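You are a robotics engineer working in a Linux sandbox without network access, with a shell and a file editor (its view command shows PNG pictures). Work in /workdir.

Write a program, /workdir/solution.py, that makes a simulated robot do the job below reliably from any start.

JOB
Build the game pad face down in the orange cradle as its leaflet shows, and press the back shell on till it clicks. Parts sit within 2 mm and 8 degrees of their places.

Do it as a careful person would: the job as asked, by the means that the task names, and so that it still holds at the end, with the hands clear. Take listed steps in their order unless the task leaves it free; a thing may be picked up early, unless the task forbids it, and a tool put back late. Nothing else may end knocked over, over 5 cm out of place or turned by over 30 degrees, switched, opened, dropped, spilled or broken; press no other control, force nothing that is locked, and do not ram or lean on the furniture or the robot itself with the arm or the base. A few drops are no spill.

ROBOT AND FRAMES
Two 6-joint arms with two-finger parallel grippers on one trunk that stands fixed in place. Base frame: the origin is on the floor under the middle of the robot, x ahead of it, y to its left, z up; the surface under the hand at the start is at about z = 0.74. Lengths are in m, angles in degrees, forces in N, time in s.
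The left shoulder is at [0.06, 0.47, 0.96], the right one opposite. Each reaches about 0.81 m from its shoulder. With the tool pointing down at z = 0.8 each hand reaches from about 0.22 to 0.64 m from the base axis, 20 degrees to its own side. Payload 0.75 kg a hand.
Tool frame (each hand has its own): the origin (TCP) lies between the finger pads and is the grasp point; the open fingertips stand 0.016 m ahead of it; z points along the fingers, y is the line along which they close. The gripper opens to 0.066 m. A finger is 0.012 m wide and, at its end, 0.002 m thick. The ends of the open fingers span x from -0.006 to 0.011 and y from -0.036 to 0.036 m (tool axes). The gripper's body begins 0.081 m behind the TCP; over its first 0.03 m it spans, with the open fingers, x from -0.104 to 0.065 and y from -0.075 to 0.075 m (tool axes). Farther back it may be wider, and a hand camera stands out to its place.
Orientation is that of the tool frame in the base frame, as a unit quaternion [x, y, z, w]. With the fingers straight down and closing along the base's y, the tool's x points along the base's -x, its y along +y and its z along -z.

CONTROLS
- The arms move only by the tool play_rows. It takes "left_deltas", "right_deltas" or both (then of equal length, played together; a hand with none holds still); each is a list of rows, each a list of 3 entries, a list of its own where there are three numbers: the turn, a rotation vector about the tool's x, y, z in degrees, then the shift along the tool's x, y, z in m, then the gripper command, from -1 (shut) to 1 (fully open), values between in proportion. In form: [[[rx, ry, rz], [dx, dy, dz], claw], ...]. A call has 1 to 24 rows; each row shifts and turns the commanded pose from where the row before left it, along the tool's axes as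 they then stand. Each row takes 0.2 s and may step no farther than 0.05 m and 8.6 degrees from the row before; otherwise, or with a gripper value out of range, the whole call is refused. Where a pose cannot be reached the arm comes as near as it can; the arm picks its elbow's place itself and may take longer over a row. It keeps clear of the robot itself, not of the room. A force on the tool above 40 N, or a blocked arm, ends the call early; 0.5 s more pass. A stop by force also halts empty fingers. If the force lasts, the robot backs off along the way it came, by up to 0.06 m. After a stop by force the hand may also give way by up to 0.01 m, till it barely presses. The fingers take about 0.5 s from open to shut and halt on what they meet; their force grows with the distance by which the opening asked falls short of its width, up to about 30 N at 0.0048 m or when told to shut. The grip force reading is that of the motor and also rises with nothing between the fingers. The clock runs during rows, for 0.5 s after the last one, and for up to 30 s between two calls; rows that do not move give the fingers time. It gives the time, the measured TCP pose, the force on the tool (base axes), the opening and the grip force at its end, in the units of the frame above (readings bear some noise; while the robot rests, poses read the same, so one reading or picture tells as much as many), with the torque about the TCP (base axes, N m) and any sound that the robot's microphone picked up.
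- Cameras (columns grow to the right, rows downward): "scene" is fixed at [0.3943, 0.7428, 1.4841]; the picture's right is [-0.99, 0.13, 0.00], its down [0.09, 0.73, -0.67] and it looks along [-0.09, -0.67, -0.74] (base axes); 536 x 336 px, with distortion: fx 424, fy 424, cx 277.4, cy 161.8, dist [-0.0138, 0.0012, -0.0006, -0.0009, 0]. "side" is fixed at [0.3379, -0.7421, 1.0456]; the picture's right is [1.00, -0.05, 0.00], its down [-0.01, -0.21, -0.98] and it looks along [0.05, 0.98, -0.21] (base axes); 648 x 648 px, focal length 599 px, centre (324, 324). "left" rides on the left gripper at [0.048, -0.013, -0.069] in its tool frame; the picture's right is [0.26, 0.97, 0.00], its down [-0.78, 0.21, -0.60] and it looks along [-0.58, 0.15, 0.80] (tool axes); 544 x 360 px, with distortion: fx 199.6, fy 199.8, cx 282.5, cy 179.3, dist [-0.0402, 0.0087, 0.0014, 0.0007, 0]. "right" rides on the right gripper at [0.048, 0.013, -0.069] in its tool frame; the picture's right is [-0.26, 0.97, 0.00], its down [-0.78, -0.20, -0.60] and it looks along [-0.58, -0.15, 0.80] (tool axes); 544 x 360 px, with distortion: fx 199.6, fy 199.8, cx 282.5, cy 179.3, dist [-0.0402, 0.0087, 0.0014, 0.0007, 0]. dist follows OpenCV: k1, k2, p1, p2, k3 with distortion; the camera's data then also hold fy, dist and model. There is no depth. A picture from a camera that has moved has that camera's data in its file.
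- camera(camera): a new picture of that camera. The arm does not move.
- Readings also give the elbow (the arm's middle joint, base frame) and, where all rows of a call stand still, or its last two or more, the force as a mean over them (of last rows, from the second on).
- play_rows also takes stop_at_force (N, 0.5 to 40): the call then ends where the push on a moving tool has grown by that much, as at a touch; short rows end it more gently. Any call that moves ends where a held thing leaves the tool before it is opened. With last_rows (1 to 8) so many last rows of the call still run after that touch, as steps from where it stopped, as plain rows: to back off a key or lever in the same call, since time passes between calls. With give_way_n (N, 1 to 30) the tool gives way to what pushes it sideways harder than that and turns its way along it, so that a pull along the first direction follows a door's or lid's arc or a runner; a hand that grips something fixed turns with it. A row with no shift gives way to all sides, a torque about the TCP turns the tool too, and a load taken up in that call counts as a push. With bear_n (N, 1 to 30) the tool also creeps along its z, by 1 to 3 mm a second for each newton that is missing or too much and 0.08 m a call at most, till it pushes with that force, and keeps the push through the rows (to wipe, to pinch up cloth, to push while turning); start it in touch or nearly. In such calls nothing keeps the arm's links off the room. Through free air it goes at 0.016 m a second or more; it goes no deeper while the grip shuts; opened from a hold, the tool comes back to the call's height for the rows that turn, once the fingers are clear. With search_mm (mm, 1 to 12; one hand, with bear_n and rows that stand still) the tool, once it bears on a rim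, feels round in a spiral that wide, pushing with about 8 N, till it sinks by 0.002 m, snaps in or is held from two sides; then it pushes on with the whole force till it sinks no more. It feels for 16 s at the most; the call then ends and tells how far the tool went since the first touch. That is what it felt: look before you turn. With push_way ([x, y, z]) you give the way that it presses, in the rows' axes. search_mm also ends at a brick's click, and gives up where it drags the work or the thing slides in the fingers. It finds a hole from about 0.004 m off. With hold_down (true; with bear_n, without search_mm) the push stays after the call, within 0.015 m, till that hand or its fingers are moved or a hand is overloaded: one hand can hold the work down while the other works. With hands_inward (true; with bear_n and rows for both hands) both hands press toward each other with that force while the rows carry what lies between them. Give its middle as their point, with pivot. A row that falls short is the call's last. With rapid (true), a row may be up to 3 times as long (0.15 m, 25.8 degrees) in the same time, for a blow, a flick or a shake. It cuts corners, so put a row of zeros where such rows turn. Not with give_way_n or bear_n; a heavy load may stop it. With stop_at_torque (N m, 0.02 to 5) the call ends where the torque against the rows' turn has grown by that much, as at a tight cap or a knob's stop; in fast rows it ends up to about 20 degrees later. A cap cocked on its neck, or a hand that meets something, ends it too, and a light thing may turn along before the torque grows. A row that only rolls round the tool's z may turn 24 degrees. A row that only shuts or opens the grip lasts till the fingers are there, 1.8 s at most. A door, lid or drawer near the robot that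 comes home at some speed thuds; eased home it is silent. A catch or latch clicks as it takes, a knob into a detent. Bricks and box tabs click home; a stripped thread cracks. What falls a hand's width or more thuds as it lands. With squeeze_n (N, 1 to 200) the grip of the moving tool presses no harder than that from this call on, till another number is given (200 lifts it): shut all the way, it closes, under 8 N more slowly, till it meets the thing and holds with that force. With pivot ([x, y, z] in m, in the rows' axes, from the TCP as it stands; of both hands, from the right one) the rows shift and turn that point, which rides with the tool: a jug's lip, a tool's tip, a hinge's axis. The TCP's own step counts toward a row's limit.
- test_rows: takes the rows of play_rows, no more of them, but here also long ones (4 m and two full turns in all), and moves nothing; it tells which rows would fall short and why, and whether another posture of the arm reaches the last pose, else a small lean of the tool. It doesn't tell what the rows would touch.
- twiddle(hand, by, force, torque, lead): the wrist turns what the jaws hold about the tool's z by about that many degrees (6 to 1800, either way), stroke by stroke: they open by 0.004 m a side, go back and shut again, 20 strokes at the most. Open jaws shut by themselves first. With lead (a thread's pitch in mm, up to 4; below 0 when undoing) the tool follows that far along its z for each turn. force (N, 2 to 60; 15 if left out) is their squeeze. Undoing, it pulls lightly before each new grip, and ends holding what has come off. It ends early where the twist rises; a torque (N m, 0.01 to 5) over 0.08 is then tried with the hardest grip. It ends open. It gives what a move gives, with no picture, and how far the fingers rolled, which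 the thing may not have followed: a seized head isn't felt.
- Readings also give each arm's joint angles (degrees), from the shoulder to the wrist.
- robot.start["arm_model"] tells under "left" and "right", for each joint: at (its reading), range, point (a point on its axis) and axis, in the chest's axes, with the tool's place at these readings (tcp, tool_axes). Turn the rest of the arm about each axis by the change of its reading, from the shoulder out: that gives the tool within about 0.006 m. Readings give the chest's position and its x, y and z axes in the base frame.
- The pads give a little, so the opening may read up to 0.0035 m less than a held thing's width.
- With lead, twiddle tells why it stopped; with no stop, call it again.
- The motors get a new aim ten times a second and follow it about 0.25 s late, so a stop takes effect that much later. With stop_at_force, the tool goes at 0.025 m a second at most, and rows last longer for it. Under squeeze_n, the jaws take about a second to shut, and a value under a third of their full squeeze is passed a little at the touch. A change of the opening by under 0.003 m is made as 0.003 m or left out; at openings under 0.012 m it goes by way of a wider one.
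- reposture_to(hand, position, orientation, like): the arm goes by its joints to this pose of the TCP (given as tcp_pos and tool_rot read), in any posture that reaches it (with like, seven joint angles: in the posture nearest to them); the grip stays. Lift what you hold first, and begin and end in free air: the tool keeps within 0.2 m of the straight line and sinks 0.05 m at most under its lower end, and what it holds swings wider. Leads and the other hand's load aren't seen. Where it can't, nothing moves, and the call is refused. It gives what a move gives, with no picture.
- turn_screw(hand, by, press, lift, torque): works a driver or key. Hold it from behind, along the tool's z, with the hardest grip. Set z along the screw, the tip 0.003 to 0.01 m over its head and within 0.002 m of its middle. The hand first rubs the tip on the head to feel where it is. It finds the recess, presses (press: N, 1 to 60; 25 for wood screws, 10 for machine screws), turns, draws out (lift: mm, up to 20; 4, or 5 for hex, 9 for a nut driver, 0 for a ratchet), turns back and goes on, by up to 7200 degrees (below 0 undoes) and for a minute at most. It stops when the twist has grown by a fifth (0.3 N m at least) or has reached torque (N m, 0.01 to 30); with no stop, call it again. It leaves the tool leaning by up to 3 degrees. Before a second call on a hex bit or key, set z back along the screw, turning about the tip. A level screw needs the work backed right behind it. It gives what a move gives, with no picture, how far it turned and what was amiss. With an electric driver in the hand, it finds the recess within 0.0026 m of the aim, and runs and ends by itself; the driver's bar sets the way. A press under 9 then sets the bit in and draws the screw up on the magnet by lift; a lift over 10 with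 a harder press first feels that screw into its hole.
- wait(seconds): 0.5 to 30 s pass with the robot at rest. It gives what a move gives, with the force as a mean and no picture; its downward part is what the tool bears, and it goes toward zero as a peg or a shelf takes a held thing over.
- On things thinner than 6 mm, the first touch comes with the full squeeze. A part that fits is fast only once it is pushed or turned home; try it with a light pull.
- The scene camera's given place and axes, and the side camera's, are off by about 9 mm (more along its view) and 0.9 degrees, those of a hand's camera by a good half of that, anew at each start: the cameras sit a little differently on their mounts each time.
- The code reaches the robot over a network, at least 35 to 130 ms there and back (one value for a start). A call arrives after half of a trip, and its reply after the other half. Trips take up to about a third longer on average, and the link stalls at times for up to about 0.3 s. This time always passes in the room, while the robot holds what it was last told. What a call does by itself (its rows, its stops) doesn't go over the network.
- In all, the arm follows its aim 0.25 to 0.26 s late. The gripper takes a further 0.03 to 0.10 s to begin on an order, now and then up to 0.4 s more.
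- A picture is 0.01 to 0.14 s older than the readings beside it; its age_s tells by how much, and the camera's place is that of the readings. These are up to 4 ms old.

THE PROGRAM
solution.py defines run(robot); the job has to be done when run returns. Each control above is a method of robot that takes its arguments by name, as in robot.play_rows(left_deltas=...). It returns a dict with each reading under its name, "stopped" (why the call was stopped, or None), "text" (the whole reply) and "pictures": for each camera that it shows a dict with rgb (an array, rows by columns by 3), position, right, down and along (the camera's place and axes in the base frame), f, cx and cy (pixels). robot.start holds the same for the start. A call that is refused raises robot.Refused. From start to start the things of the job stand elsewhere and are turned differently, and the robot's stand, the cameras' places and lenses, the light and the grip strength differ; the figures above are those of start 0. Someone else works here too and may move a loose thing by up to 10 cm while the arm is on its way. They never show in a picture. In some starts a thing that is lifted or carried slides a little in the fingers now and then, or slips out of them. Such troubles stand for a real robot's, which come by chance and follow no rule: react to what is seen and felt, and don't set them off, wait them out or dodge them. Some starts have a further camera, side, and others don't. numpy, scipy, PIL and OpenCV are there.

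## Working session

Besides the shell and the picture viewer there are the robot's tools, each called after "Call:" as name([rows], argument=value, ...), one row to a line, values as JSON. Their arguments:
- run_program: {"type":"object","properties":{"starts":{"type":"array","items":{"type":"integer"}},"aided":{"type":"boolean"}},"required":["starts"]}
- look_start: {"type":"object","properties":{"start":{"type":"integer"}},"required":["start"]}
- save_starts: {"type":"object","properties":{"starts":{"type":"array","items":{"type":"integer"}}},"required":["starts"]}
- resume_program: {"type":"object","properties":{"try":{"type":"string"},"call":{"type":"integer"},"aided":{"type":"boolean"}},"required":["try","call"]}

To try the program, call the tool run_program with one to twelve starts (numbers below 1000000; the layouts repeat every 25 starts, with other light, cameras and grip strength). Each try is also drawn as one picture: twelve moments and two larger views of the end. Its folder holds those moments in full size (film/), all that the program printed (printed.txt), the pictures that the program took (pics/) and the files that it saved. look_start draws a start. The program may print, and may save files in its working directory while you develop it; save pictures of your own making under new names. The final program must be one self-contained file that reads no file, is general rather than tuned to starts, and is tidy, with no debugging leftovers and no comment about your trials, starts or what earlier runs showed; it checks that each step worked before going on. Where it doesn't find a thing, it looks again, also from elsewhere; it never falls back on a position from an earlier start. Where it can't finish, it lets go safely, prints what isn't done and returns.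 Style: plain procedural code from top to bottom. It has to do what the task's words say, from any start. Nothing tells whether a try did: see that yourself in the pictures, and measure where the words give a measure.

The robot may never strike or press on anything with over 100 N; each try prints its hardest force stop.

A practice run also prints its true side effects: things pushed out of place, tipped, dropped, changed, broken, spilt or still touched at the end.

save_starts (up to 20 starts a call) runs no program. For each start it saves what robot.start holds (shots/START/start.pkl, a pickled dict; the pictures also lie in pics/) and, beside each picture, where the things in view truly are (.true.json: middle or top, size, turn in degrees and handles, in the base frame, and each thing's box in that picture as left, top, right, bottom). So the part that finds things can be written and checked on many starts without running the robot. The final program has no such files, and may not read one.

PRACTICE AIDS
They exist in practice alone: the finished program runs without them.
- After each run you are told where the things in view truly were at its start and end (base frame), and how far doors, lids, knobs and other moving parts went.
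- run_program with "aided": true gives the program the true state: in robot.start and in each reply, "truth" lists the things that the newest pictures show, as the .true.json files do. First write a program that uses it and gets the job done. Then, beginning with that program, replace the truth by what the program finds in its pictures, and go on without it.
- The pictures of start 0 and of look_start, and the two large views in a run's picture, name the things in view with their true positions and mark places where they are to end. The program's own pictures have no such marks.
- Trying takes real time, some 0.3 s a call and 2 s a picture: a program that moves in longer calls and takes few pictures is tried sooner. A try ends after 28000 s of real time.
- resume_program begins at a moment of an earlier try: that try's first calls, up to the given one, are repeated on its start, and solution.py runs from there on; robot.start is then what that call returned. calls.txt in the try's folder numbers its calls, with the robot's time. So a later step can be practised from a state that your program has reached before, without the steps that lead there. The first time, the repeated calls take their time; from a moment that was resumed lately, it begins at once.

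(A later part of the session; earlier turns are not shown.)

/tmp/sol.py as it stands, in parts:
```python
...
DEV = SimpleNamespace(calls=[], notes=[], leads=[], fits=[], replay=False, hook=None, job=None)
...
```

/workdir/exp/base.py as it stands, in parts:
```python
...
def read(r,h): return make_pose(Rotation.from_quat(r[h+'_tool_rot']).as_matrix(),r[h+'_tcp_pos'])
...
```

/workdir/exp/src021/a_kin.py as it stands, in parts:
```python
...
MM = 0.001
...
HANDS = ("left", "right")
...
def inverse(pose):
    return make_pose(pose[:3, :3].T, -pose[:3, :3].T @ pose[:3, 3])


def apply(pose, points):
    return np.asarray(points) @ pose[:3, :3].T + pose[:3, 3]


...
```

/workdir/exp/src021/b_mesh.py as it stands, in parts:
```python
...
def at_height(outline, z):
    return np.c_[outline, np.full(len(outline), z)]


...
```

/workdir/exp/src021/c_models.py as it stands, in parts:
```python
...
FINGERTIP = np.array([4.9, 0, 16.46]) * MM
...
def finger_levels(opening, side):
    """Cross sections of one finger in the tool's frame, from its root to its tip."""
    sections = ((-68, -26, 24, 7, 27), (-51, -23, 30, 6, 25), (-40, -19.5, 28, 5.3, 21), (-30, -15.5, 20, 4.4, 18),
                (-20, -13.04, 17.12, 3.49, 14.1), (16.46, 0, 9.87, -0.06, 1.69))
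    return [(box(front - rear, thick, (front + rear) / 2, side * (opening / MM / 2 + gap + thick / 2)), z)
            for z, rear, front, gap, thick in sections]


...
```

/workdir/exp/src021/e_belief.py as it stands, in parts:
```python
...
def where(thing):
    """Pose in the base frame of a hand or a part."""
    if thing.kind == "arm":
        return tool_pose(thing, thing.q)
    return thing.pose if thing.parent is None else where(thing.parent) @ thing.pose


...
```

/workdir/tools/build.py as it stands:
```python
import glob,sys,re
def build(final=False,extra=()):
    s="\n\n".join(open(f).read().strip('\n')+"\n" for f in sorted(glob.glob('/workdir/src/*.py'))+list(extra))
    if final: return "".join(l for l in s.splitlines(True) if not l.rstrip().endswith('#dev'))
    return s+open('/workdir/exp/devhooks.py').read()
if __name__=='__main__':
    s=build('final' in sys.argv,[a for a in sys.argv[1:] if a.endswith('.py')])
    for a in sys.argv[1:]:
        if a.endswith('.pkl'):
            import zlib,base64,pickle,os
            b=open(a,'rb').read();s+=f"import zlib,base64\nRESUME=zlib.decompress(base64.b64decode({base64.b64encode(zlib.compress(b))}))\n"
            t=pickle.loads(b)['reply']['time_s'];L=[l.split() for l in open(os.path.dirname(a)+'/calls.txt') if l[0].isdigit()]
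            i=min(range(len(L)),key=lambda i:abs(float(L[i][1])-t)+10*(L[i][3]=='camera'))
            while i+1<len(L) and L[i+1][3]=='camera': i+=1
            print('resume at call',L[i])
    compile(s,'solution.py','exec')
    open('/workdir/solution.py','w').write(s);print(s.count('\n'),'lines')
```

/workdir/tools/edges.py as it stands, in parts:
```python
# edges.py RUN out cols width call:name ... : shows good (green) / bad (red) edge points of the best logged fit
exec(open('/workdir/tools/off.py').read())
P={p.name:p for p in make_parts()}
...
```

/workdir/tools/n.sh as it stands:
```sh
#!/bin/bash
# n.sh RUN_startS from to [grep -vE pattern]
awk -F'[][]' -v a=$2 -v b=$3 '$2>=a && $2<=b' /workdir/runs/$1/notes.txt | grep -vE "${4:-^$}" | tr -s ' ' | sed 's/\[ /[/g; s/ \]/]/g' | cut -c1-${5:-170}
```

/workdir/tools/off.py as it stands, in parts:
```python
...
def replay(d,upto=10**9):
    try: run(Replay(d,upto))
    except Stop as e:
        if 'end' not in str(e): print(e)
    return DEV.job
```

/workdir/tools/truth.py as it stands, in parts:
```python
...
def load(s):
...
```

```bash
cd /workdir && cat > /tmp/j.py <<'E'
import pickle,numpy as np,glob
rows=[]
for d in sorted(glob.glob('runs/02[01]_start*')):
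    L=pickle.load(open(d+'/log.pkl','rb'))
    last={}
    for i,(n,k,r) in enumerate(L['calls']):
        if n!='play_rows' or isinstance(r,str): continue
        h='left' if 'left_deltas' in k else 'right'
        c=k[h+'_deltas'][-1][2]
        w=r[h+'_gripper_width'];f=r[h+'_gripper_force']
        if h in last and last[h][0]==-1 and c>-1 and last[h][1]>.004:
            nx=L['calls'][i+1][2]; n2=L['calls'][i+2][2]
            rows.append((last[h][1]*1e3,(c+1)*33,w*1e3,f,nx.get(h+'_gripper_width',0)*1e3,nx.get(h+'_gripper_force',0),n2.get(h+'_gripper_width',0)*1e3,(r[h+'_tcp_pos'][2]-last[h][2])*1e3,d[5:],i+1))
        last[h]=(c,w,r[h+'_tcp_pos'][2])
rows.sort()
pickle.dump(rows,open('/tmp/rows.pkl','wb'))
for r in rows:
    if r[0]<10: print(" ".join(f"{x:6.1f}" for x in r[:8]),r[8:])
A=np.array([r[:8] for r in rows])
for lo,hi in((10,13.5),(13.5,16),(16,28),(28,31),(31,50),(50,70)):
    B=A[(A[:,0]>=lo)&(A[:,0]<hi)]
    if len(B): print(lo,hi,len(B),'miss',np.percentile(B[:,2]-B[:,1],[0,50,100]).round(1),'f',np.percentile(B[:,3],[0,50,100]).round(1),'wide',B[:,6].min(),'dz',np.percentile(B[:,7],[0,50,100]).round(1))
E
python /tmp/j.py
```

```text
   8.3   12.8   12.2    0.0   12.2    0.1   65.9   -0.5 ('021_start108', 94)
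   8.3   12.8   12.2    0.1   12.2    0.0   65.9    0.0 ('021_start108', 67)
   8.3   12.8   12.2    0.1   12.2    0.1   65.9   -0.5 ('020_start113', 85)
   8.3   12.8   12.4    0.0   12.4    0.1   66.0   -1.6 ('020_start123', 118)
   8.3   12.8   12.4    0.1   12.4    0.0   65.5    0.2 ('020_start118', 92)
   8.3   12.8   12.4    0.1   12.4    0.0   66.0   -0.4 ('020_start118', 68)
   8.3   12.8   12.4    0.1   12.4    0.0   66.0    0.5 ('020_start123', 85)
   8.3   12.8   12.5    0.0   12.5    0.0   65.9   -0.2 ('021_start145', 98)
   8.3   12.8   12.5    0.0   12.5    0.1   65.9   -1.5 ('021_start147', 101)
   8.4   12.9   12.3    0.0   12.3    0.0   65.6   -0.5 ('020_start117', 75)
   8.4   12.9   12.3    0.0   12.3    0.0   66.0   -5.1 ('020_start122', 67)
   8.4   12.9   12.3    0.0   12.3    0.0   66.0   -2.4 ('020_start117', 99)
   8.4   12.9   12.3    0.0   12.3    0.0   66.0   -0.8 ('020_start115', 58)
   8.4   12.9   12.3    0.0   12.3    0.1   65.6   -0.5 ('020_start122', 127)
   8.4   12.9   12.3    0.0   12.3    0.2   65.6   -0.6 ('021_start117', 69)
   8.4   12.9   12.3    0.2   12.3    0.0   66.0    1.8 ('020_start115', 85)
   8.5   13.0   11.4    6.9   11.4    7.5   19.1   -0.5 ('021_start102', 81)
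   8.5   13.0   13.3    0.0   13.3    0.0   65.9   -3.1 ('021_start103', 60)
   8.5   13.0   13.3    0.0   13.3    0.1   65.5   -1.3 ('021_start103', 110)
   8.5   13.0   13.3    0.0   13.3    0.1   66.0    0.2 ('020_start120', 106)
   8.5   13.0   13.3    0.1   13.3    0.0   65.6    0.0 ('021_start100', 66)
   8.5   13.0   13.4    0.1   13.4    0.0   65.9   -0.9 ('020_start116', 122)
   8.5   13.0   13.5    0.0   13.5    0.0   65.9   -0.2 ('021_start104', 79)
   8.5   13.0   13.5    0.1   13.5    0.0   65.5   -0.1 ('020_start119', 98)
   8.5   13.0   13.5    0.1   13.5    0.3   66.0   -0.5 ('020_start114', 85)
   8.5   13.0   13.5    0.2   13.5    0.0   65.5    0.0 ('020_start119', 73)
   8.6   13.1   13.3    0.0   13.3    0.0   65.5   -0.8 ('021_start143', 108)
   8.6   13.1   13.3    0.1   13.3    0.1   65.5    0.0 ('021_start143', 77)
   8.6   13.1   13.7    0.0   13.7    0.0   65.5    0.0 ('020_start124', 62)
   8.6   13.1   13.7    0.1   13.7    0.0   65.5    0.0 ('021_start124', 56)
10 13.5 15 miss [-0.5 -0.2  0.6] f [0.  0.1 0.6] wide 65.60000000000001 dz [-6.6 -0.1  1.6]
13.5 16 124 miss [-1.   0.3  0.7] f [0.  0.1 0.8] wide 65.5 dz [-4.4 -0.2  1.9]
16 28 17 miss [-0.5 -0.3  0.5] f [0.  0.1 0.8] wide 65.4 dz [-1.7 -0.1  0.6]
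28 31 27 miss [-0.5  0.4  0.6] f [0.  0.1 1.4] wide 65.9 dz [-3.4 -0.2  0.9]
31 50 72 miss [-1.2 -0.1  0.9] f [0.  0.1 1.6] wide 65.60000000000001 dz [-3.5 -0.1  0.8]
50 70 50 miss [-0.6  0.4  0.7] f [0.  0.1 1.9] wide 65.9 dz [-21.6  -1.    0.7]
```

```bash
cd /workdir && for d in runs/02[01]_start*; do awk -v d=${d#runs/} '/plan .* menu key/{p=$0} /   lower|   rub/{l=$0} /RESULT .* menu key/{split(p,a,"key "); split(a[2],b," tilt| cost"); split(l,c,"[][]"); print d, b[1], c[4]}' $d/notes.txt; done | tr -s ' ' | sort -k6,6 -k15,15n | cut -c1-120; python tools/see.py 021_start102 /tmp/a.png 2 620 75:front_shell:r 57:front_shell:r
```

```text
020_start119 right (0, 0, 12.6, 0, 9.4) lean 10 -0.17 -0.1 0.2 0.12 -0.82 4.36
020_start118 left (0, 0, 12.6, 0, 9.4) lean -27 0.06 0.12 -0.09 0.04 0.07 5.07
021_start145 left (0, 0, 12.6, 0, 9.4) lean 34 0.12 -0.19 0.03 0.33 -0.33 5.66
021_start102 left (0, 0, 12.6, 0, 9.4) lean 27 0.04 0.04 0.28 -0.21 0.07 6.11
020_start119 right (0, 0, 12.6, 0, 9.4) lean 0 -0.12 -0.07 -0.1 0.31 -0.17 6.18
020_start115 left (0, 0, 12.6, 0, 9.4) lean 34 0.31 -0.09 -0.02 -0.13 0.69 6.33
020_start117 right (0, 0, 12.6, 0, 9.4) lean -10 0.11 -0.1 -0.06 -0.45 0.19 6.62
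020_start118 right (0, 0, 12.6, 0, 9.4) lean 19 0.03 0.07 0.01 0.5 -0.36 6.7 
021_start100 right (0, 0, 12.6, 0, 9.4) lean 27 0.13 0.2 -0.07 -0.85 -0.15 6.73
021_start103 left (0, 0, 12.6, 0, 9.4) lean 19 -0.07 -0.1 -0.12 0.51 -0.36 6.74
020_start115 left (0, 0, 12.6, 0, 9.4) lean 27 -0.09 0.09 0.13 0.15 -0.89 6.79
020_start123 left (0, 0, 12.6, 0, 9.4) lean 40 0.14 -0.19 -0.17 0.29 0.33 6.93
021_start108 right (0, 0, 12.6, 0, 9.4) lean -27 -0.1 0.01 -0.19 0.07 -0.01 6.94
021_start143 left (0, 0, 12.6, 0, 9.4) lean 19 -0.02 -0.08 -0.06 0.25 -0.4 6.95
020_start116 right (0, 0, 12.6, 0, 9.4) lean 0 0.01 -0.12 -0.03 0.88 -0.08 7.03
020_start120 left (0, 0, 12.6, 0, 9.4) lean 40 -0.38 0.21 -0.13 0.1 -0.82 7.1 
021_start108 left (0, 0, 12.6, 0, 9.4) lean -10 0.01 0.1 0.15 -0.57 -0.4 7.11
020_start123 left (0, 0, 12.6, 0, 9.4) lean 34 -0.07 0.09 -0.03 -0.77 -0.31 7.3 
021_start104 right (0, 0, 12.6, 0, 9.4) lean -19 -0.22 -0.09 -0.09 1.1 -0.21 7.84
021_start117 right (0, 0, 12.6, 0, 9.4) lean -10 0.03 0.05 -0.06 0.76 -0.1 7.95
020_start122 right (0, 0, 12.6, 0, 9.4) lean -40 0.16 0.25 -0.01 -1.26 0.8 7.98
020_start113 left (0, 0, 12.6, 0, 9.4) lean -10 -0.08 -0.05 -0.12 0.2 -0.11 8.1 
021_start143 right (0, 0, 12.6, 0, 9.4) lean 10 -0.15 0.02 -0.06 -0.26 0.17 9.29
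020_start116 right (0, 0, 12.6, 90, 15) lean 10 -0.17 -0.18 -0.21 0.07 0.01 5.44
020_start122 right (0, 0, 12.6, 90, 15) lean 0 0.32 0.21 -0.07 -0.52 1.22 5.86
020_start114 right (0, 0, 12.6, 90, 15) lean 19 -0.06 0.17 0.31 -0.19 -0.69 5.93
020_start124 right (0, 0, 12.6, 90, 15) lean 10 0.18 0.26 0.06 -0.72 1.2 6.17
021_start147 right (0, 0, 12.6, 90, 15) lean 0 -0.31 0.01 -0.19 -0.44 -0.42 6.18
021_start147 right (0, 0, 12.6, 90, 15) lean 0 0.16 0.22 -0.21 -0.92 0.96 6.31
021_start145 left (0, 0, 12.6, 90, 15) lean -27 0.13 -0.17 0.12 0.45 0.23 6.36
021_start116 right (0, 0, 12.6, 90, 15) lean 0 0.09 -0.11 0.17 0.15 0.2 6.41
021_start104 right (0, 0, 12.6, 90, 15) lean 10 0.13 0.04 -0.05 -0.7 0.42 6.52
021_start121 right (0, 0, 12.6, 90, 15) lean 10 0.12 0.17 0. -0.31 0.67 6.63
020_start121 right (0, 0, 12.6, 90, 15) lean -10 0.28 0.08 -0.03 -0.24 0.81 6.71
020_start124 right (0, 0, 12.6, 90, 15) lean 19 0.06 0.17 0.18 -0.17 0.38 6.75
021_start117 right (0, 0, 12.6, 90, 15) lean 0 -0.15 0.04 0.03 -0.21 -0.78 6.76
020_start117 right (0, 0, 12.6, 90, 15) lean 0 -0.19 -0.06 0.13 -0.27 0.08 6.81
021_start100 left (0, 0, 12.6, 90, 15) lean 10 -0.34 -0.06 -0.1 -0.2 -0.4 6.86
020_start120 left (0, 0, 12.6, 90, 15) lean 27 0.08 0.08 0.15 -0.57 0.44 7.18
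021_start103 left (0, 0, 12.6, 90, 15) lean 19 0.02 0.04 0.05 -0.49 -0.19 7.23
021_start121 right (0, 0, 12.6, 90, 15) lean 27 -0.08 0.06 -0.21 -0.76 0.27 7.53
020_start114 right (0, 0, 12.6, 90, 15) lean 0 0.31 0.18 0.1 -0.54 0.91 7.68
021_start124 right (0, 0, 12.6, 90, 15) lean 19 -0.19 0.04 0.13 0.35 0.04 7.7 
020_start121 right (0, 0, 12.6, 90, 15) lean -27 -0.07 0.1 0.03 0.1 -0.08 7.9 
021_start116 right (0, 0, 12.6, 90, 15) lean 10 0.27 0.3 0.14 -1.27 0.62 7.91
020_start113 left (0, 0, 12.6, 90, 15) lean 10 -0.27 0.31 -0.19 -1.09 -0.97 8.02
021_start124 right (0, 0, 12.6, 90, 15) lean 10 -0.19 -0.13 -0.04 0.71 -0.53 8.14
```

View /tmp/a.png

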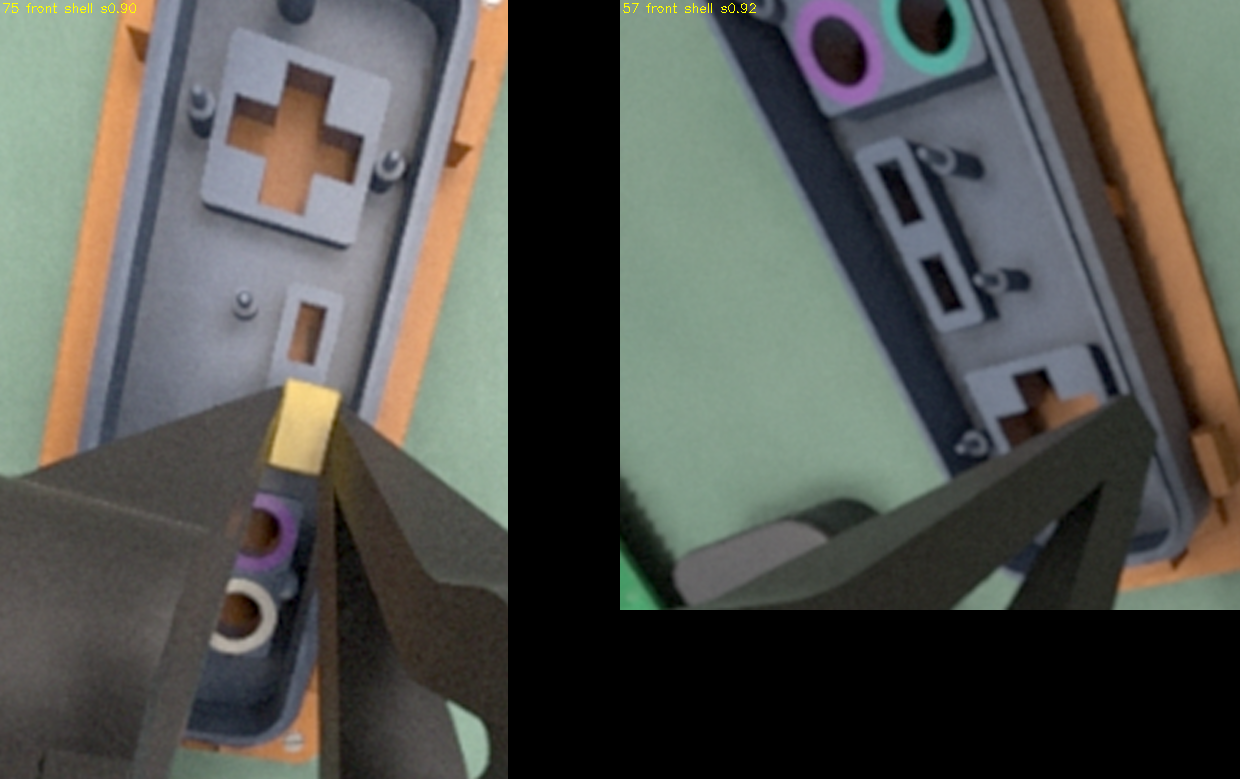

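```bash
cd /workdir && export OMP_NUM_THREADS=1 OPENBLAS_NUM_THREADS=1 && cat > /tmp/w.py <<'E'
import sys,time
exec(open('/workdir/tools/off.py').read())
for a in sys.argv[1:]:
    d,c=a.split(':');c=int(c)
    job=replay(d,c)
    hand='left' if 'left_deltas' in DEV.calls[-1][1] else 'right'
    arm=job.arms[HANDS.index(hand)]
    T=inverse(where(job.shell))@where(arm)
    print(d,c,'opening',arm.opening,'tip',apply(T,FINGERTIP)*1e3,'z',T[:3,2],'x',T[:3,0])
    for side in (1,-1):
        L=finger_levels(arm.opening,side);a,b=at_height(*L[-1]),at_height(*L[-2])
        P=[]
        for s in np.linspace(0,.5,100):
            r=a+s*(b-a)
            for i in range(4): P+=list(np.linspace(r[i-1],r[i],25))
        P=apply(T,np.array(P)*MM)*1e3
        rim=(P[P[:,2]<16.6,1]+24.55).min()
        def pd(r,z):
            Q=P[P[:,2]<z]
            return min(np.hypot(Q[:,0]-x,Q[:,1]-3).min()-r for x in(-12,12)) if len(Q) else 99
        print('  side',side,'low',P[:,2].min().round(1),'rim',rim.round(1),'boss',np.round(pd(2.8,11.5),1),'pin',np.round(pd(1.57,12.3),1),'pintop',np.round(pd(.85,16.1),1),'cyl',np.round(pd(1.57,16.1),1))
E
(python /tmp/w.py 021_start102:81 021_start100:66 021_start103:60 > /tmp/a.txt 2>&1 &  python /tmp/w.py 021_start145:98 021_start108:67 > /tmp/b.txt 2>&1; wait); cat /tmp/a.txt /tmp/b.txt
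```

```text
021_start102 81 opening 0.0114 tip [ -8.65 -10.74  11.75] z [ 0.46 -0.   -0.89] x [0.89 0.01 0.46]
  side 1 low 9.6 rim 2.2 boss 16.6 pin 17.9 pintop 18.6 cyl 17.9
  side -1 low 9.4 rim 19.4 boss 3.0 pin 3.9 pintop 3.1 cyl 2.4
021_start100 66 opening 0.0133 tip [-11.03 -10.97  12.49] z [-0.46  0.   -0.89] x [-0.89 -0.01  0.46]
  side 1 low 10.3 rim 20.1 boss 3.6 pin 4.3 pintop 3.6 cyl 2.9
  side -1 low 10.2 rim 1.5 boss 18.0 pin 19.0 pintop 19.7 cyl 19.0
021_start103 60 opening 0.0133 tip [ -40.11 -234.03   -5.52] z [-0.34  0.01 -0.94] x [ 0.94  0.01 -0.34]
  side 1 low -7.3 rim -226.0 boss 241.9 pin 243.1 pintop 243.8 cyl 243.1
  side -1 low -7.1 rim -202.9 boss 218.5 pin 219.7 pintop 220.5 cyl 219.7
021_start145 98 opening 0.0125 tip [ 10.61 -10.26  12.48] z [ 0.57 -0.01 -0.82] x [ 0.82 -0.    0.57]
  side 1 low 9.8 rim 1.9 boss 16.9 pin 18.0 pintop 18.6 cyl 17.9
  side -1 low 9.6 rim 20.5 boss 3.2 pin 4.1 pintop 3.4 cyl 2.6
021_start108 67 opening 0.0122 tip [-11.1  -10.87  13.06] z [-0.47  0.02 -0.88] x [ 0.88 -0.01 -0.47]
  side 1 low 10.6 rim 2.4 boss 17.5 pin 18.5 pintop 19.1 cyl 18.3
  side -1 low 10.8 rim 19.7 boss 4.7 pin 5.2 pintop 4.4 cyl 3.6
```

```bash
cd /workdir && python - <<'E'
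import pickle
L=pickle.load(open('runs/021_start102/log.pkl','rb'))
for i in (79,80,81,82): print(L['calls'][i][1]); print([l for l in L['calls'][i][2]['text'].split('\n') if not l.startswith(('right','chest'))])
open('solution.py','w').write(f'''
import numpy as np
def show(r):
    print(r.get('left_gripper_width'),r.get('left_gripper_force'),r.get('left_tcp_pos'),[(t['name'],t['centre'],t['yaw'],t['tilt']) for t in r.get('truth',[]) if t['name'] in('front shell',) or t['name']=='menu key' and t['centre'][1]<.1])
def run(robot):
    robot.camera(camera='left')
    show(robot.play_rows(**{L['calls'][80][1]!r}))
    robot.camera(camera='left')
    show(robot.play_rows(**{L['calls'][81][1]!r}))
    robot.camera(camera='left')
    try: robot.camera(camera='side')
    except Exception as e: print(e)
''')
E
```

```text
{'left_deltas': [[[-0.29, -0.39, 0.14], [-0.0026, 0.0011, 0.0004], -1.0], [[0.1, 0.21, -0.21], [-0.001, 0.0002, 0.0029], -1.0]]}
['time_s: 136.8', 'left_tcp_pos: [0.4534, -0.0451, 0.7779]', 'left_tool_rot: [0.709, -0.662, 0.166, 0.18]', 'left_contact_force: [1.3, -2.1, 1.2]', 'left_moment: [0.05, 0.03, 0.01]', 'left_gripper_width: 0.0085', 'left_gripper_force: 28.6', 'left_joint angles: [46.8, 61.5, 0.0, 47.5, 24.5, 52.2, 128.8]', 'left_elbow: [0.2601, 0.2569, 1.051]', "left joints allow a turn about the tool's z of: [300.0, -40.0]"]
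{'left_deltas': [[[0.0, 0.0, 0.0], [0.0, 0.0, 0.0], -0.606060606060606]], 'squeeze_n': 200}
['time_s: 137.8', 'left_tcp_pos: [0.4537, -0.0445, 0.7774]', 'left_tool_rot: [0.708, -0.662, 0.164, 0.183]', 'left_contact_force: [1.3, -0.7, 0.8]', 'left_mean force: [-1.08, 1.9, 1.24]', 'left_moment: [0.07, 0.01, -0.02]', 'left_gripper_width: 0.0114', 'left_gripper_force: 6.9', 'left_joint angles: [46.7, 61.7, 0.0, 47.0, 24.7, 52.7, 128.7]', 'left_elbow: [0.261, 0.257, 1.05]', "left joints allow a turn about the tool's z of: [300.0, -40.0]"]
{'left_deltas': [[[0.57, 0.74, -0.36], [0.0057, -0.0061, -0.014], -0.606060606060606], [[-0.0, 0.0, 0.02], [0.0029, 0.0003, -0.0108], -0.606060606060606], [[-0.0, 0.0, 0.01], [0.0024, 0.0003, -0.0091], -0.606060606060606], [[-0.0, 0.0, 0.01], [0.0015, 0.0003, -0.0062], -0.606060606060606], [[-0.0, 0.0, 0.0], [0.0005, 0.0002, -0.0021], -0.606060606060606]]}
['time_s: 139.3', 'left_tcp_pos: [0.4529, -0.0363, 0.8028]', 'left_tool_rot: [0.71, -0.661, 0.159, 0.184]', 'left_contact_force: [5.3, -5.8, -2.4]', 'left_moment: [-0.03, -0.03, 0.0]', 'left_gripper_width: 0.0114', 'left_gripper_force: 7.5', 'left_joint angles: [46.1, 57.8, 0.0, 49.9, 24.7, 54.5, 128.8]', 'left_elbow: [0.2581, 0.2641, 1.0699]', "left joints allow a turn about the tool's z of: [300.0, -40.0]"]
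{'left_deltas': [[[0.0, 0.0, 0.0], [0.0, 0.0, 0.0], 1.0]], 'squeeze_n': 200}
['time_s: 145.2', 'left_tcp_pos: [0.4522, -0.0344, 0.8034]', 'left_tool_rot: [0.71, -0.662, 0.156, 0.184]', 'left_contact_force: [2.3, -2.9, -1.9]', 'left_mean force: [2.64, -3.17, -2.18]', 'left_moment: [0.09, 0.06, -0.02]', 'left_gripper_width: 0.0191', 'left_gripper_force: 0.1', 'left_joint angles: [46.0, 57.5, 0.0, 50.1, 24.5, 54.9, 128.9]', 'left_elbow: [0.2582, 0.265, 1.071]', "left joints allow a turn about the tool's z of: [300.0, -40.0]"]
```

Call:
resume_program(try="021_start102", call=80, aided=true)

```text
start 102: the program ran to its end; ended at 140 s after 6 calls; force stops 0; side effects: none; picture: runs/022_start102/film.png
truly, at the start (base frame, m): front shell middle [0.391, 0.059, 0.752], turned -91.0 degrees; direction key middle [0.294, 0.199, 0.747], turned 86.0 degrees; pad button middle [0.283, -0.276, 0.747], turned -124.0 degrees; pad button middle [0.571, -0.028, 0.747], turned 9.0 degrees; pad button middle [0.332, 0.135, 0.747], turned -47.0 degrees; pad button middle [0.547, 0.04, 0.747], turned 56.0 degrees; menu key middle [0.496, 0.182, 0.747], turned -68.0 degrees; menu key middle [0.367, 0.17, 0.747], turned 17.0 degrees; direction contact pad middle [0.278, 0.1, 0.75], turned -80.0 degrees; button contact pad middle [0.261, 0.032, 0.75], turned -102.0 degrees; menu contact pad middle [0.323, 0.041, 0.742], turned -94.0 degrees; pad circuit board middle [0.278, -0.161, 0.753], turned -95.0 degrees; back shell middle [0.362, -0.204, 0.748], turned -85.0 degrees; pink cloth middle [0.466, 0.383, 0.759], its own corners [[0.438, 0.344, 0.741], [0.393, 0.415, 0.76], [0.396, 0.357, 0.757], [0.597, 0.319, 0.757]], 23% lying open; clock oscillator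 middle [0.415, -0.375, 0.751], turned -90.0 degrees; program chip middle [0.47, -0.375, 0.749], turned -90.0 degrees
truly, at the end (base frame, m): front shell middle [0.463, -0.065, 0.763], turned -90.0 degrees; direction key middle [0.294, 0.199, 0.747], turned 86.0 degrees; pad button middle [0.283, -0.276, 0.747], turned -124.0 degrees; pad button middle [0.571, -0.028, 0.747], turned 9.0 degrees; pad button middle [0.332, 0.135, 0.747], turned -47.0 degrees; pad button middle [0.547, 0.04, 0.747], turned 56.0 degrees; menu key middle [0.496, 0.182, 0.747], turned -68.0 degrees; menu key middle [0.451, -0.056, 0.755], turned 90.0 degrees; direction contact pad middle [0.278, 0.1, 0.75], turned -80.0 degrees; button contact pad middle [0.261, 0.032, 0.75], turned -102.0 degrees; menu contact pad middle [0.323, 0.041, 0.742], turned -94.0 degrees; pad circuit board middle [0.278, -0.161, 0.753], turned -95.0 degrees; back shell middle [0.362, -0.204, 0.748], turned -85.0 degrees; relay middle [0.415, -0.44, 0.758], turned -90.0 degrees; memory module middle [0.36, -0.535, 0.757], turned -90.0 degrees; clock oscillator middle [0.415, -0.375, 0.751], turned -90.0 degrees
0.0126 0.0 [0.4541, -0.0448, 0.7772] [('front shell', [0.463, -0.065, 0.763], -90.0, 0), ('menu key', [0.451, -0.056, 0.755], 90.0, 0)]
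0.0126 0.1 [0.4533, -0.0361, 0.8033] [('front shell', [0.463, -0.065, 0.763], -90.0, 0), ('menu key', [0.451, -0.056, 0.755], 90.0, 0)]
```

```bash
cd /workdir && tools/n.sh 021_start108 301 372 "recognise|track (front|cradle)" 190 | head -70; grep -h "RESULT back" runs/021_*/notes.txt | tr -s ' ' | cut -c1-120
```

```text
[301] track direction contact pad s0.90 q0.73 n549 t0.01 d0.16 [0.14 -0.74 0.05 -0.53 -0.05 0.77]
[301] RESULT direction contact pad True [0.11 -0.6 0.03 -0.01 0.04 0.15] TRUE [463, -9, 765] y90 t1
[301] ===== button contact pad t 442.20
[301] plan button contact pad left (0, 10, 1, 90, 38) lean 10 tilt 19 cost 2.29 spot None q [-47. 28. 117. -36. 34. -11.]
[304] plan button contact pad left (-8, 0, 1, 0, 46) lean -10 tilt 21 cost 8.53 spot (array([0.36, 0.07]), 0) q [-56. 25. 119. -12. 27. -131.]
[307] track button contact pad s0.74 q0.50 n331 t0.01 d0.14 [0.55 3.14 -0.55 1.6 0.16 0.92]
[307] plan button contact pad left (0, 10, 1, 90, 38) lean 10 tilt 19 cost 2.28 spot None q [-47. 29. 117. -36. 34. -11.]
[310] track button contact pad s0.98 q0.72 n457 t0.01 d0.14 [-0.4 -1.64 0.32 -0.09 0.02 0.79]
[310] plan button contact pad left (-8, 0, 1, 0, 46) lean -10 tilt 19 cost 8.50 spot (array([0.36, 0.07]), 0) q [-56. 26. 119. -10. 28. -134.]
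[313] track button contact pad s0.75 q0.50 n335 t0.01 d0.14 [0.36 1.94 -0.32 0.78 -0.16 0.89]
[313] plan button contact pad left (0, 10, 1, 90, 38) lean 10 tilt 19 cost 2.22 spot None q [-47. 29. 116. -36. 34. -11.]
[316] track button contact pad s0.98 q0.70 n467 t0.01 d0.13 [-0.29 -1.34 0.3 -0.11 -0.02 0.52]
[316] plan button contact pad left (0, 10, 1, 90, 38) lean 10 tilt 19 cost 1.95 spot None q [-46. 29. 117. -37. 34. -10.]
[317] nudge [-1.04 3.84 -0.13 -3.88 -3.31 3.68] miss [0.31 -0.37 0.05]
[318] track button contact pad s0.95 q0.54 n559 t0.01 d0.11 [0.04 -1.3 0.13 0.26 0.08 0.85]
[319] nudge [-0.59 2.48 -0.26 -2.83 -1.86 2.69] miss [-0.21 0.99 2.71]
[320] nudge [-0.25 0.39 -0.02 -0.17 -0.72 -0.15] miss [-0.21 0.99 2.71]
[320] FAILED PICK
[321] nudge [1.39 -4.44 0.7 3.59 3.14 -3.11] miss [-0.5 -0.2 -0.08]
[321] plan button contact pad left (0, 10, 1, 90, 38) lean 19 tilt 19 cost 4.85 spot None q [-43. 33. 110. -37. 46. -8.]
[323] plan button contact pad left (-8, 0, 1, 0, 46) lean -10 tilt 20 cost 8.41 spot (array([0.36, 0.07]), 0) q [-56. 26. 119. -12. 28. -132.]
[326] track button contact pad s0.75 q0.51 n332 t0.01 d0.14 [0.64 2.79 -0.24 0.79 0.41 0.97]
[326] plan button contact pad left (0, 10, 1, 90, 38) lean 19 tilt 18 cost 5.03 spot None q [-44. 33. 110. -36. 46. -10.]
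[329] track button contact pad s0.97 q0.72 n460 t0.01 d0.14 [-0.01 -1.69 0.4 -0.26 0.1 0.6]
[329] plan button contact pad left (0, 10, 1, 90, 38) lean 19 tilt 19 cost 4.80 spot None q [-44. 33. 110. -37. 46. -9.]
[330] nudge [-1.03 2.86 0.7 -2.97 -3.46 2.75] miss [0.06 -0.1 -0.06]
[331] track button contact pad s0.96 q0.61 n537 t0.01 d0.11 [-0.04 -1.35 0.24 0.28 0.01 0.68]
[332] nudge [-0.72 2.14 0.23 -2.49 -2.01 2.32] miss [2.05 0.8 3.23]
[333] nudge [-0.33 0.44 0.06 -0.23 -0.42 -0.06] miss [2.12 0.75 3.24]
[333] FAILED PICK
[334] nudge [1.54 -3.47 -0.18 2.89 3.59 -2.35] miss [-0.12 -0.17 -0.58]
[334] plan button contact pad left (0, 6, 1, 90, 38) lean 34 tilt 19 cost 7.53 spot None q [-40. 41. 99. -37. 64. -7.]
[336] plan button contact pad left (-8, 0, 1, 0, 46) lean -10 tilt 20 cost 8.23 spot (array([0.36, 0.07]), 0) q [-56. 26. 119. -12. 28. -132.]
[339] track button contact pad s0.75 q0.51 n337 t0.01 d0.14 [1.02 2.67 -0.39 0.76 -0.3 1.22]
[339] plan button contact pad left (0, 10, 1, 90, 38) lean 10 tilt 18 cost 7.91 spot None q [-47. 29. 116. -36. 34. -12.]
[342] track button contact pad s0.98 q0.71 n468 t0.01 d0.13 [-0.19 -1.79 0.41 -0.36 0.26 1.12]
[342] plan button contact pad left (-8, 0, 1, 0, 46) lean -10 tilt 19 cost 8.53 spot (array([0.36, 0.07]), 0) q [-57. 26. 118. -9. 28. -135.]
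[345] track button contact pad s0.73 q0.50 n325 t0.01 d0.14 [0.55 1.4 -0.23 0.84 0.5 1.02]
[345] plan button contact pad left (0, 0, 1, 90, 38) lean 19 tilt 18 cost 7.42 spot None q [-45. 32. 112. -37. 45. -9.]
[348] track button contact pad s0.98 q0.70 n452 t0.01 d0.14 [-0.39 -1.21 0.36 -0.23 0.19 0.52]
[348] plan button contact pad left (0, 6, 1, 90, 38) lean 34 tilt 19 cost 7.50 spot None q [-40. 41. 99. -37. 64. -8.]
[350] track button contact pad s0.96 q0.64 n444 t0.01 d0.14 [0.07 -1.1 0.1 0.2 0.07 0.54]
[350] plan button contact pad left (0, 6, 1, 90, 38) lean 34 tilt 19 cost 7.39 spot None q [-40. 41. 99. -37. 64. -7.]
[352] track button contact pad s0.95 q0.63 n436 t0.01 d0.14 [0.04 -1.06 0.08 0.2 0.14 0.59]
[352] plan button contact pad left (0, 6, 1, 90, 38) lean 34 tilt 19 cost 7.42 spot None q [-40. 41. 99. -37. 64. -7.]
[353] nudge [-1.31 1.38 1.66 -1.86 -3.06 1.23] miss [-1.13 0.01 0.21]
[354] track button contact pad s0.98 q0.68 n509 t0.01 d0.12 [-0.11 -0.92 0.04 0.17 -0.07 0.55]
[355] nudge [-1.28 1.56 0.9 -1.35 -2.54 0.84] miss [2.88 1.44 3.42]
[356] nudge [-0.48 0.39 0.09 -0.15 -0.49 0.] miss [2.88 1.42 3.42]
[356] FAILED PICK
[357] nudge [1.67 -1.94 -1.74 2.14 3.71 -1.41] miss [0.3 0.1 0.35]
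[357] plan button contact pad left (-8, 0, 1, 0, 46) lean -10 tilt 19 cost 8.49 spot (array([0.36, 0.07]), 0) q [-56. 26. 119. -10. 28. -134.]
[359] plan button contact pad left (-8, 0, 1, 0, 46) lean -19 tilt 20 cost 8.07 spot (array([0.36, 0.07]), 0) q [-59. 28. 113. -0. 38. -145.]
[362] track button contact pad s0.72 q0.52 n326 t0.01 d0.14 [0.44 3.09 -0.55 1.13 0.27 0.07]
[362] plan button contact pad left (0, 6, 1, 90, 38) lean 10 tilt 19 cost 8.11 spot None q [-47. 28. 117. -37. 34. -10.]
[365] track button contact pad s0.98 q0.67 n452 t0.01 d0.14 [-0.02 -1.39 0.13 -0.22 0.17 0.45]
[365] plan button contact pad left (-8, 0, 1, 0, 46) lean -10 tilt 19 cost 8.38 spot (array([0.36, 0.07]), 0) q [-56. 25. 119. -10. 28. -134.]
[368] track button contact pad s0.73 q0.52 n328 t0.01 d0.14 [0.26 1.73 -0.57 0.46 -0.02 0.96]
[368] plan button contact pad left (-8, 0, 1, 0, 46) lean -10 tilt 19 cost 8.07 spot (array([0.36, 0.07]), 0) q [-57. 26. 118. -9. 29. -135.]
[369] nudge [-0.79 4.89 -0.98 0.5 -3.51 -1.09] miss [-0.14 1.08 0.16]
[370] track button contact pad s0.72 q0.49 n393 t0.01 d0.11 [0.45 1.03 -0.19 0.62 0.32 0.92]
[371] nudge [-0.41 2.41 -0.96 0.56 -1.11 -0.54] miss [-0.41 -0.44 0.06]
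[372] closed 44.30 of 46.00 force 7.50 [-1.6, 2.5, 0.9]
[361] RESULT back shell True [-0.61 0.19 0.14 0.14 -0.1 0.96] TRUE [463, 35, 775] y-90 t0
[389] RESULT back shell True [-0.31 -0.23 0.21 0.3 -0.12 0.44] TRUE [514, 34, 775] y-90 t0
[405] RESULT back shell False [ 3.5 -0.09 0.2 -0.39 0.73 4.44] TRUE [513, -65, 775] y-90 t0
[407] RESULT back shell True [-0.53 -0.25 0.01 0.1 -0.76 0.66] TRUE [513, -65, 775] y-90 t0
[453] RESULT back shell False [ 3.15 0.14 -0.21 -0.4 0.91 3.92] TRUE [463, 35, 775] y-89 t0
[455] RESULT back shell True [-0.12 0.02 0.04 0.55 -0.45 0.08] TRUE [463, 35, 775] y-89 t0
[356] RESULT back shell False [ 2.64 -0.02 0. -0.52 0.75 3.21] TRUE [513, -115, 775] y90 t0
[358] RESULT back shell True [-0.23 -0.33 -0.01 0.7 -0.46 0.98] TRUE [513, -115, 775] y90 t0
[444] RESULT back shell True [ 0.83 -0.21 0.05 0.15 0.06 0.84] TRUE [464, -64, 775] y90 t0
[388] RESULT back shell False [ 3.54 -0.18 0.16 -0.15 0.76 4. ] TRUE [512, -65, 775] y90 t0
[390] RESULT back shell True [-0.78 0.17 0.17 0.19 -0.74 0.47] TRUE [512, -65, 775] y90 t0
[431] RESULT back shell False [ 2.63 0.15 -0.01 -0.3 0.53 3.1 ] TRUE [513, -64, 775] y-90 t0
[433] RESULT back shell True [-0.29 -0. -0.06 0.24 -0.4 0.73] TRUE [513, -64, 775] y-90 t0
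[414] RESULT back shell False [ 2.84 0.32 -0.06 -0.74 0.99 4.75] TRUE [463, -15, 775] y-90 t0
[416] RESULT back shell True [-0.53 -0.11 0.18 0.76 -0.68 0.36] TRUE [463, -15, 775] y-90 t0
[442] RESULT back shell False [ 1.3 -0.01 0.15 -0.29 0.28 1.56] TRUE [513, -15, 775] y-90 t0
[444] RESULT back shell True [-0.32 -0.09 0.08 0.13 0.1 0.9 ] TRUE [513, -15, 775] y-90 t0
[398] RESULT back shell True [ 0.02 -0.16 -0.05 0.14 -0.02 0.98] TRUE [464, -115, 775] y-90 t0
```

```bash
cd /workdir && export OMP_NUM_THREADS=1 OPENBLAS_NUM_THREADS=1 && python tools/see.py 021_start108 /tmp/a.png 4 330 307:button_contact_pad:r 307:button_contact_pad 316:button_contact_pad:r 318:button_contact_pad  453:back_shell:r 453:back_shell 455:back_shell:r 455:back_shell; cat tools/see.py
```

```text
# see.py RUN out cols width item... ; item = call[:name[:mode]]  mode: r raw, p prior, f fit (default), add m<N> for margin
exec(open('/workdir/tools/off.py').read())
d,out,cols,w=sys.argv[1],sys.argv[2],int(sys.argv[3]),int(sys.argv[4])
L=pickle.load(open(glob.glob(f'/workdir/runs/{d}*/log.pkl')[0] if '_' not in d else f'/workdir/runs/{d}/log.pkl','rb'))
P={p.name:p for p in make_parts()};ims=[];lab=[]
for it in sys.argv[5:]:
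    a=it.split(':');c=int(a[0]);name=a[1].replace('_',' ') if len(a)>1 else '';mode=a[2] if len(a)>2 else 'f'
    while L['calls'][c-1][0]!='camera': c+=1
    pic=dict(next(iter(L['calls'][c-1][2]['pictures'].values())));pic['rgb']=cv2.imdecode(pic['rgb'],1);v=make_view(pic)
    F=[f for f in L['fits'] if f['call']==c and name and name in f['name']]
    gam=.5 if 'g' in mode else .7
    if not F: ims.append((255*(np.clip(v.image,0,255)/255)**gam).astype('u1')[:,:,::-1].copy());lab.append(str(c));continue
    f=max(F,key=lambda f:f['fit']['quality']) if 'p' not in mode else F[0]
    B=[(0,P[f['name']].mesh,f['prior'] if 'p' in mode else f['fit']['pose']),(FINGERS,finger_mesh(f['opening']),f['eye'])]+[(1,P[n].mesh,f['world']@T) for n,T in f['others'].items() if n!=f['name']]
    m=int(mode.split('m')[1]) if 'm' in mode else 24
    if 'r' in mode:
        cc,s=window_for(v,B,0,m);ims.append(cv2.resize((255*(np.clip(cut_out(v,cc,s),0,255)/255)**gam).astype('u1')[:,:,::-1],None,fx=3,fy=3,interpolation=cv2.INTER_CUBIC))
    else: ims.append(overlay(v,B,0,m,gam))
    lab.append(f"{c} {f['name'][:12]} s{f['fit']['share']:.2f}")
sheet(ims,out,cols,w,lab)
```

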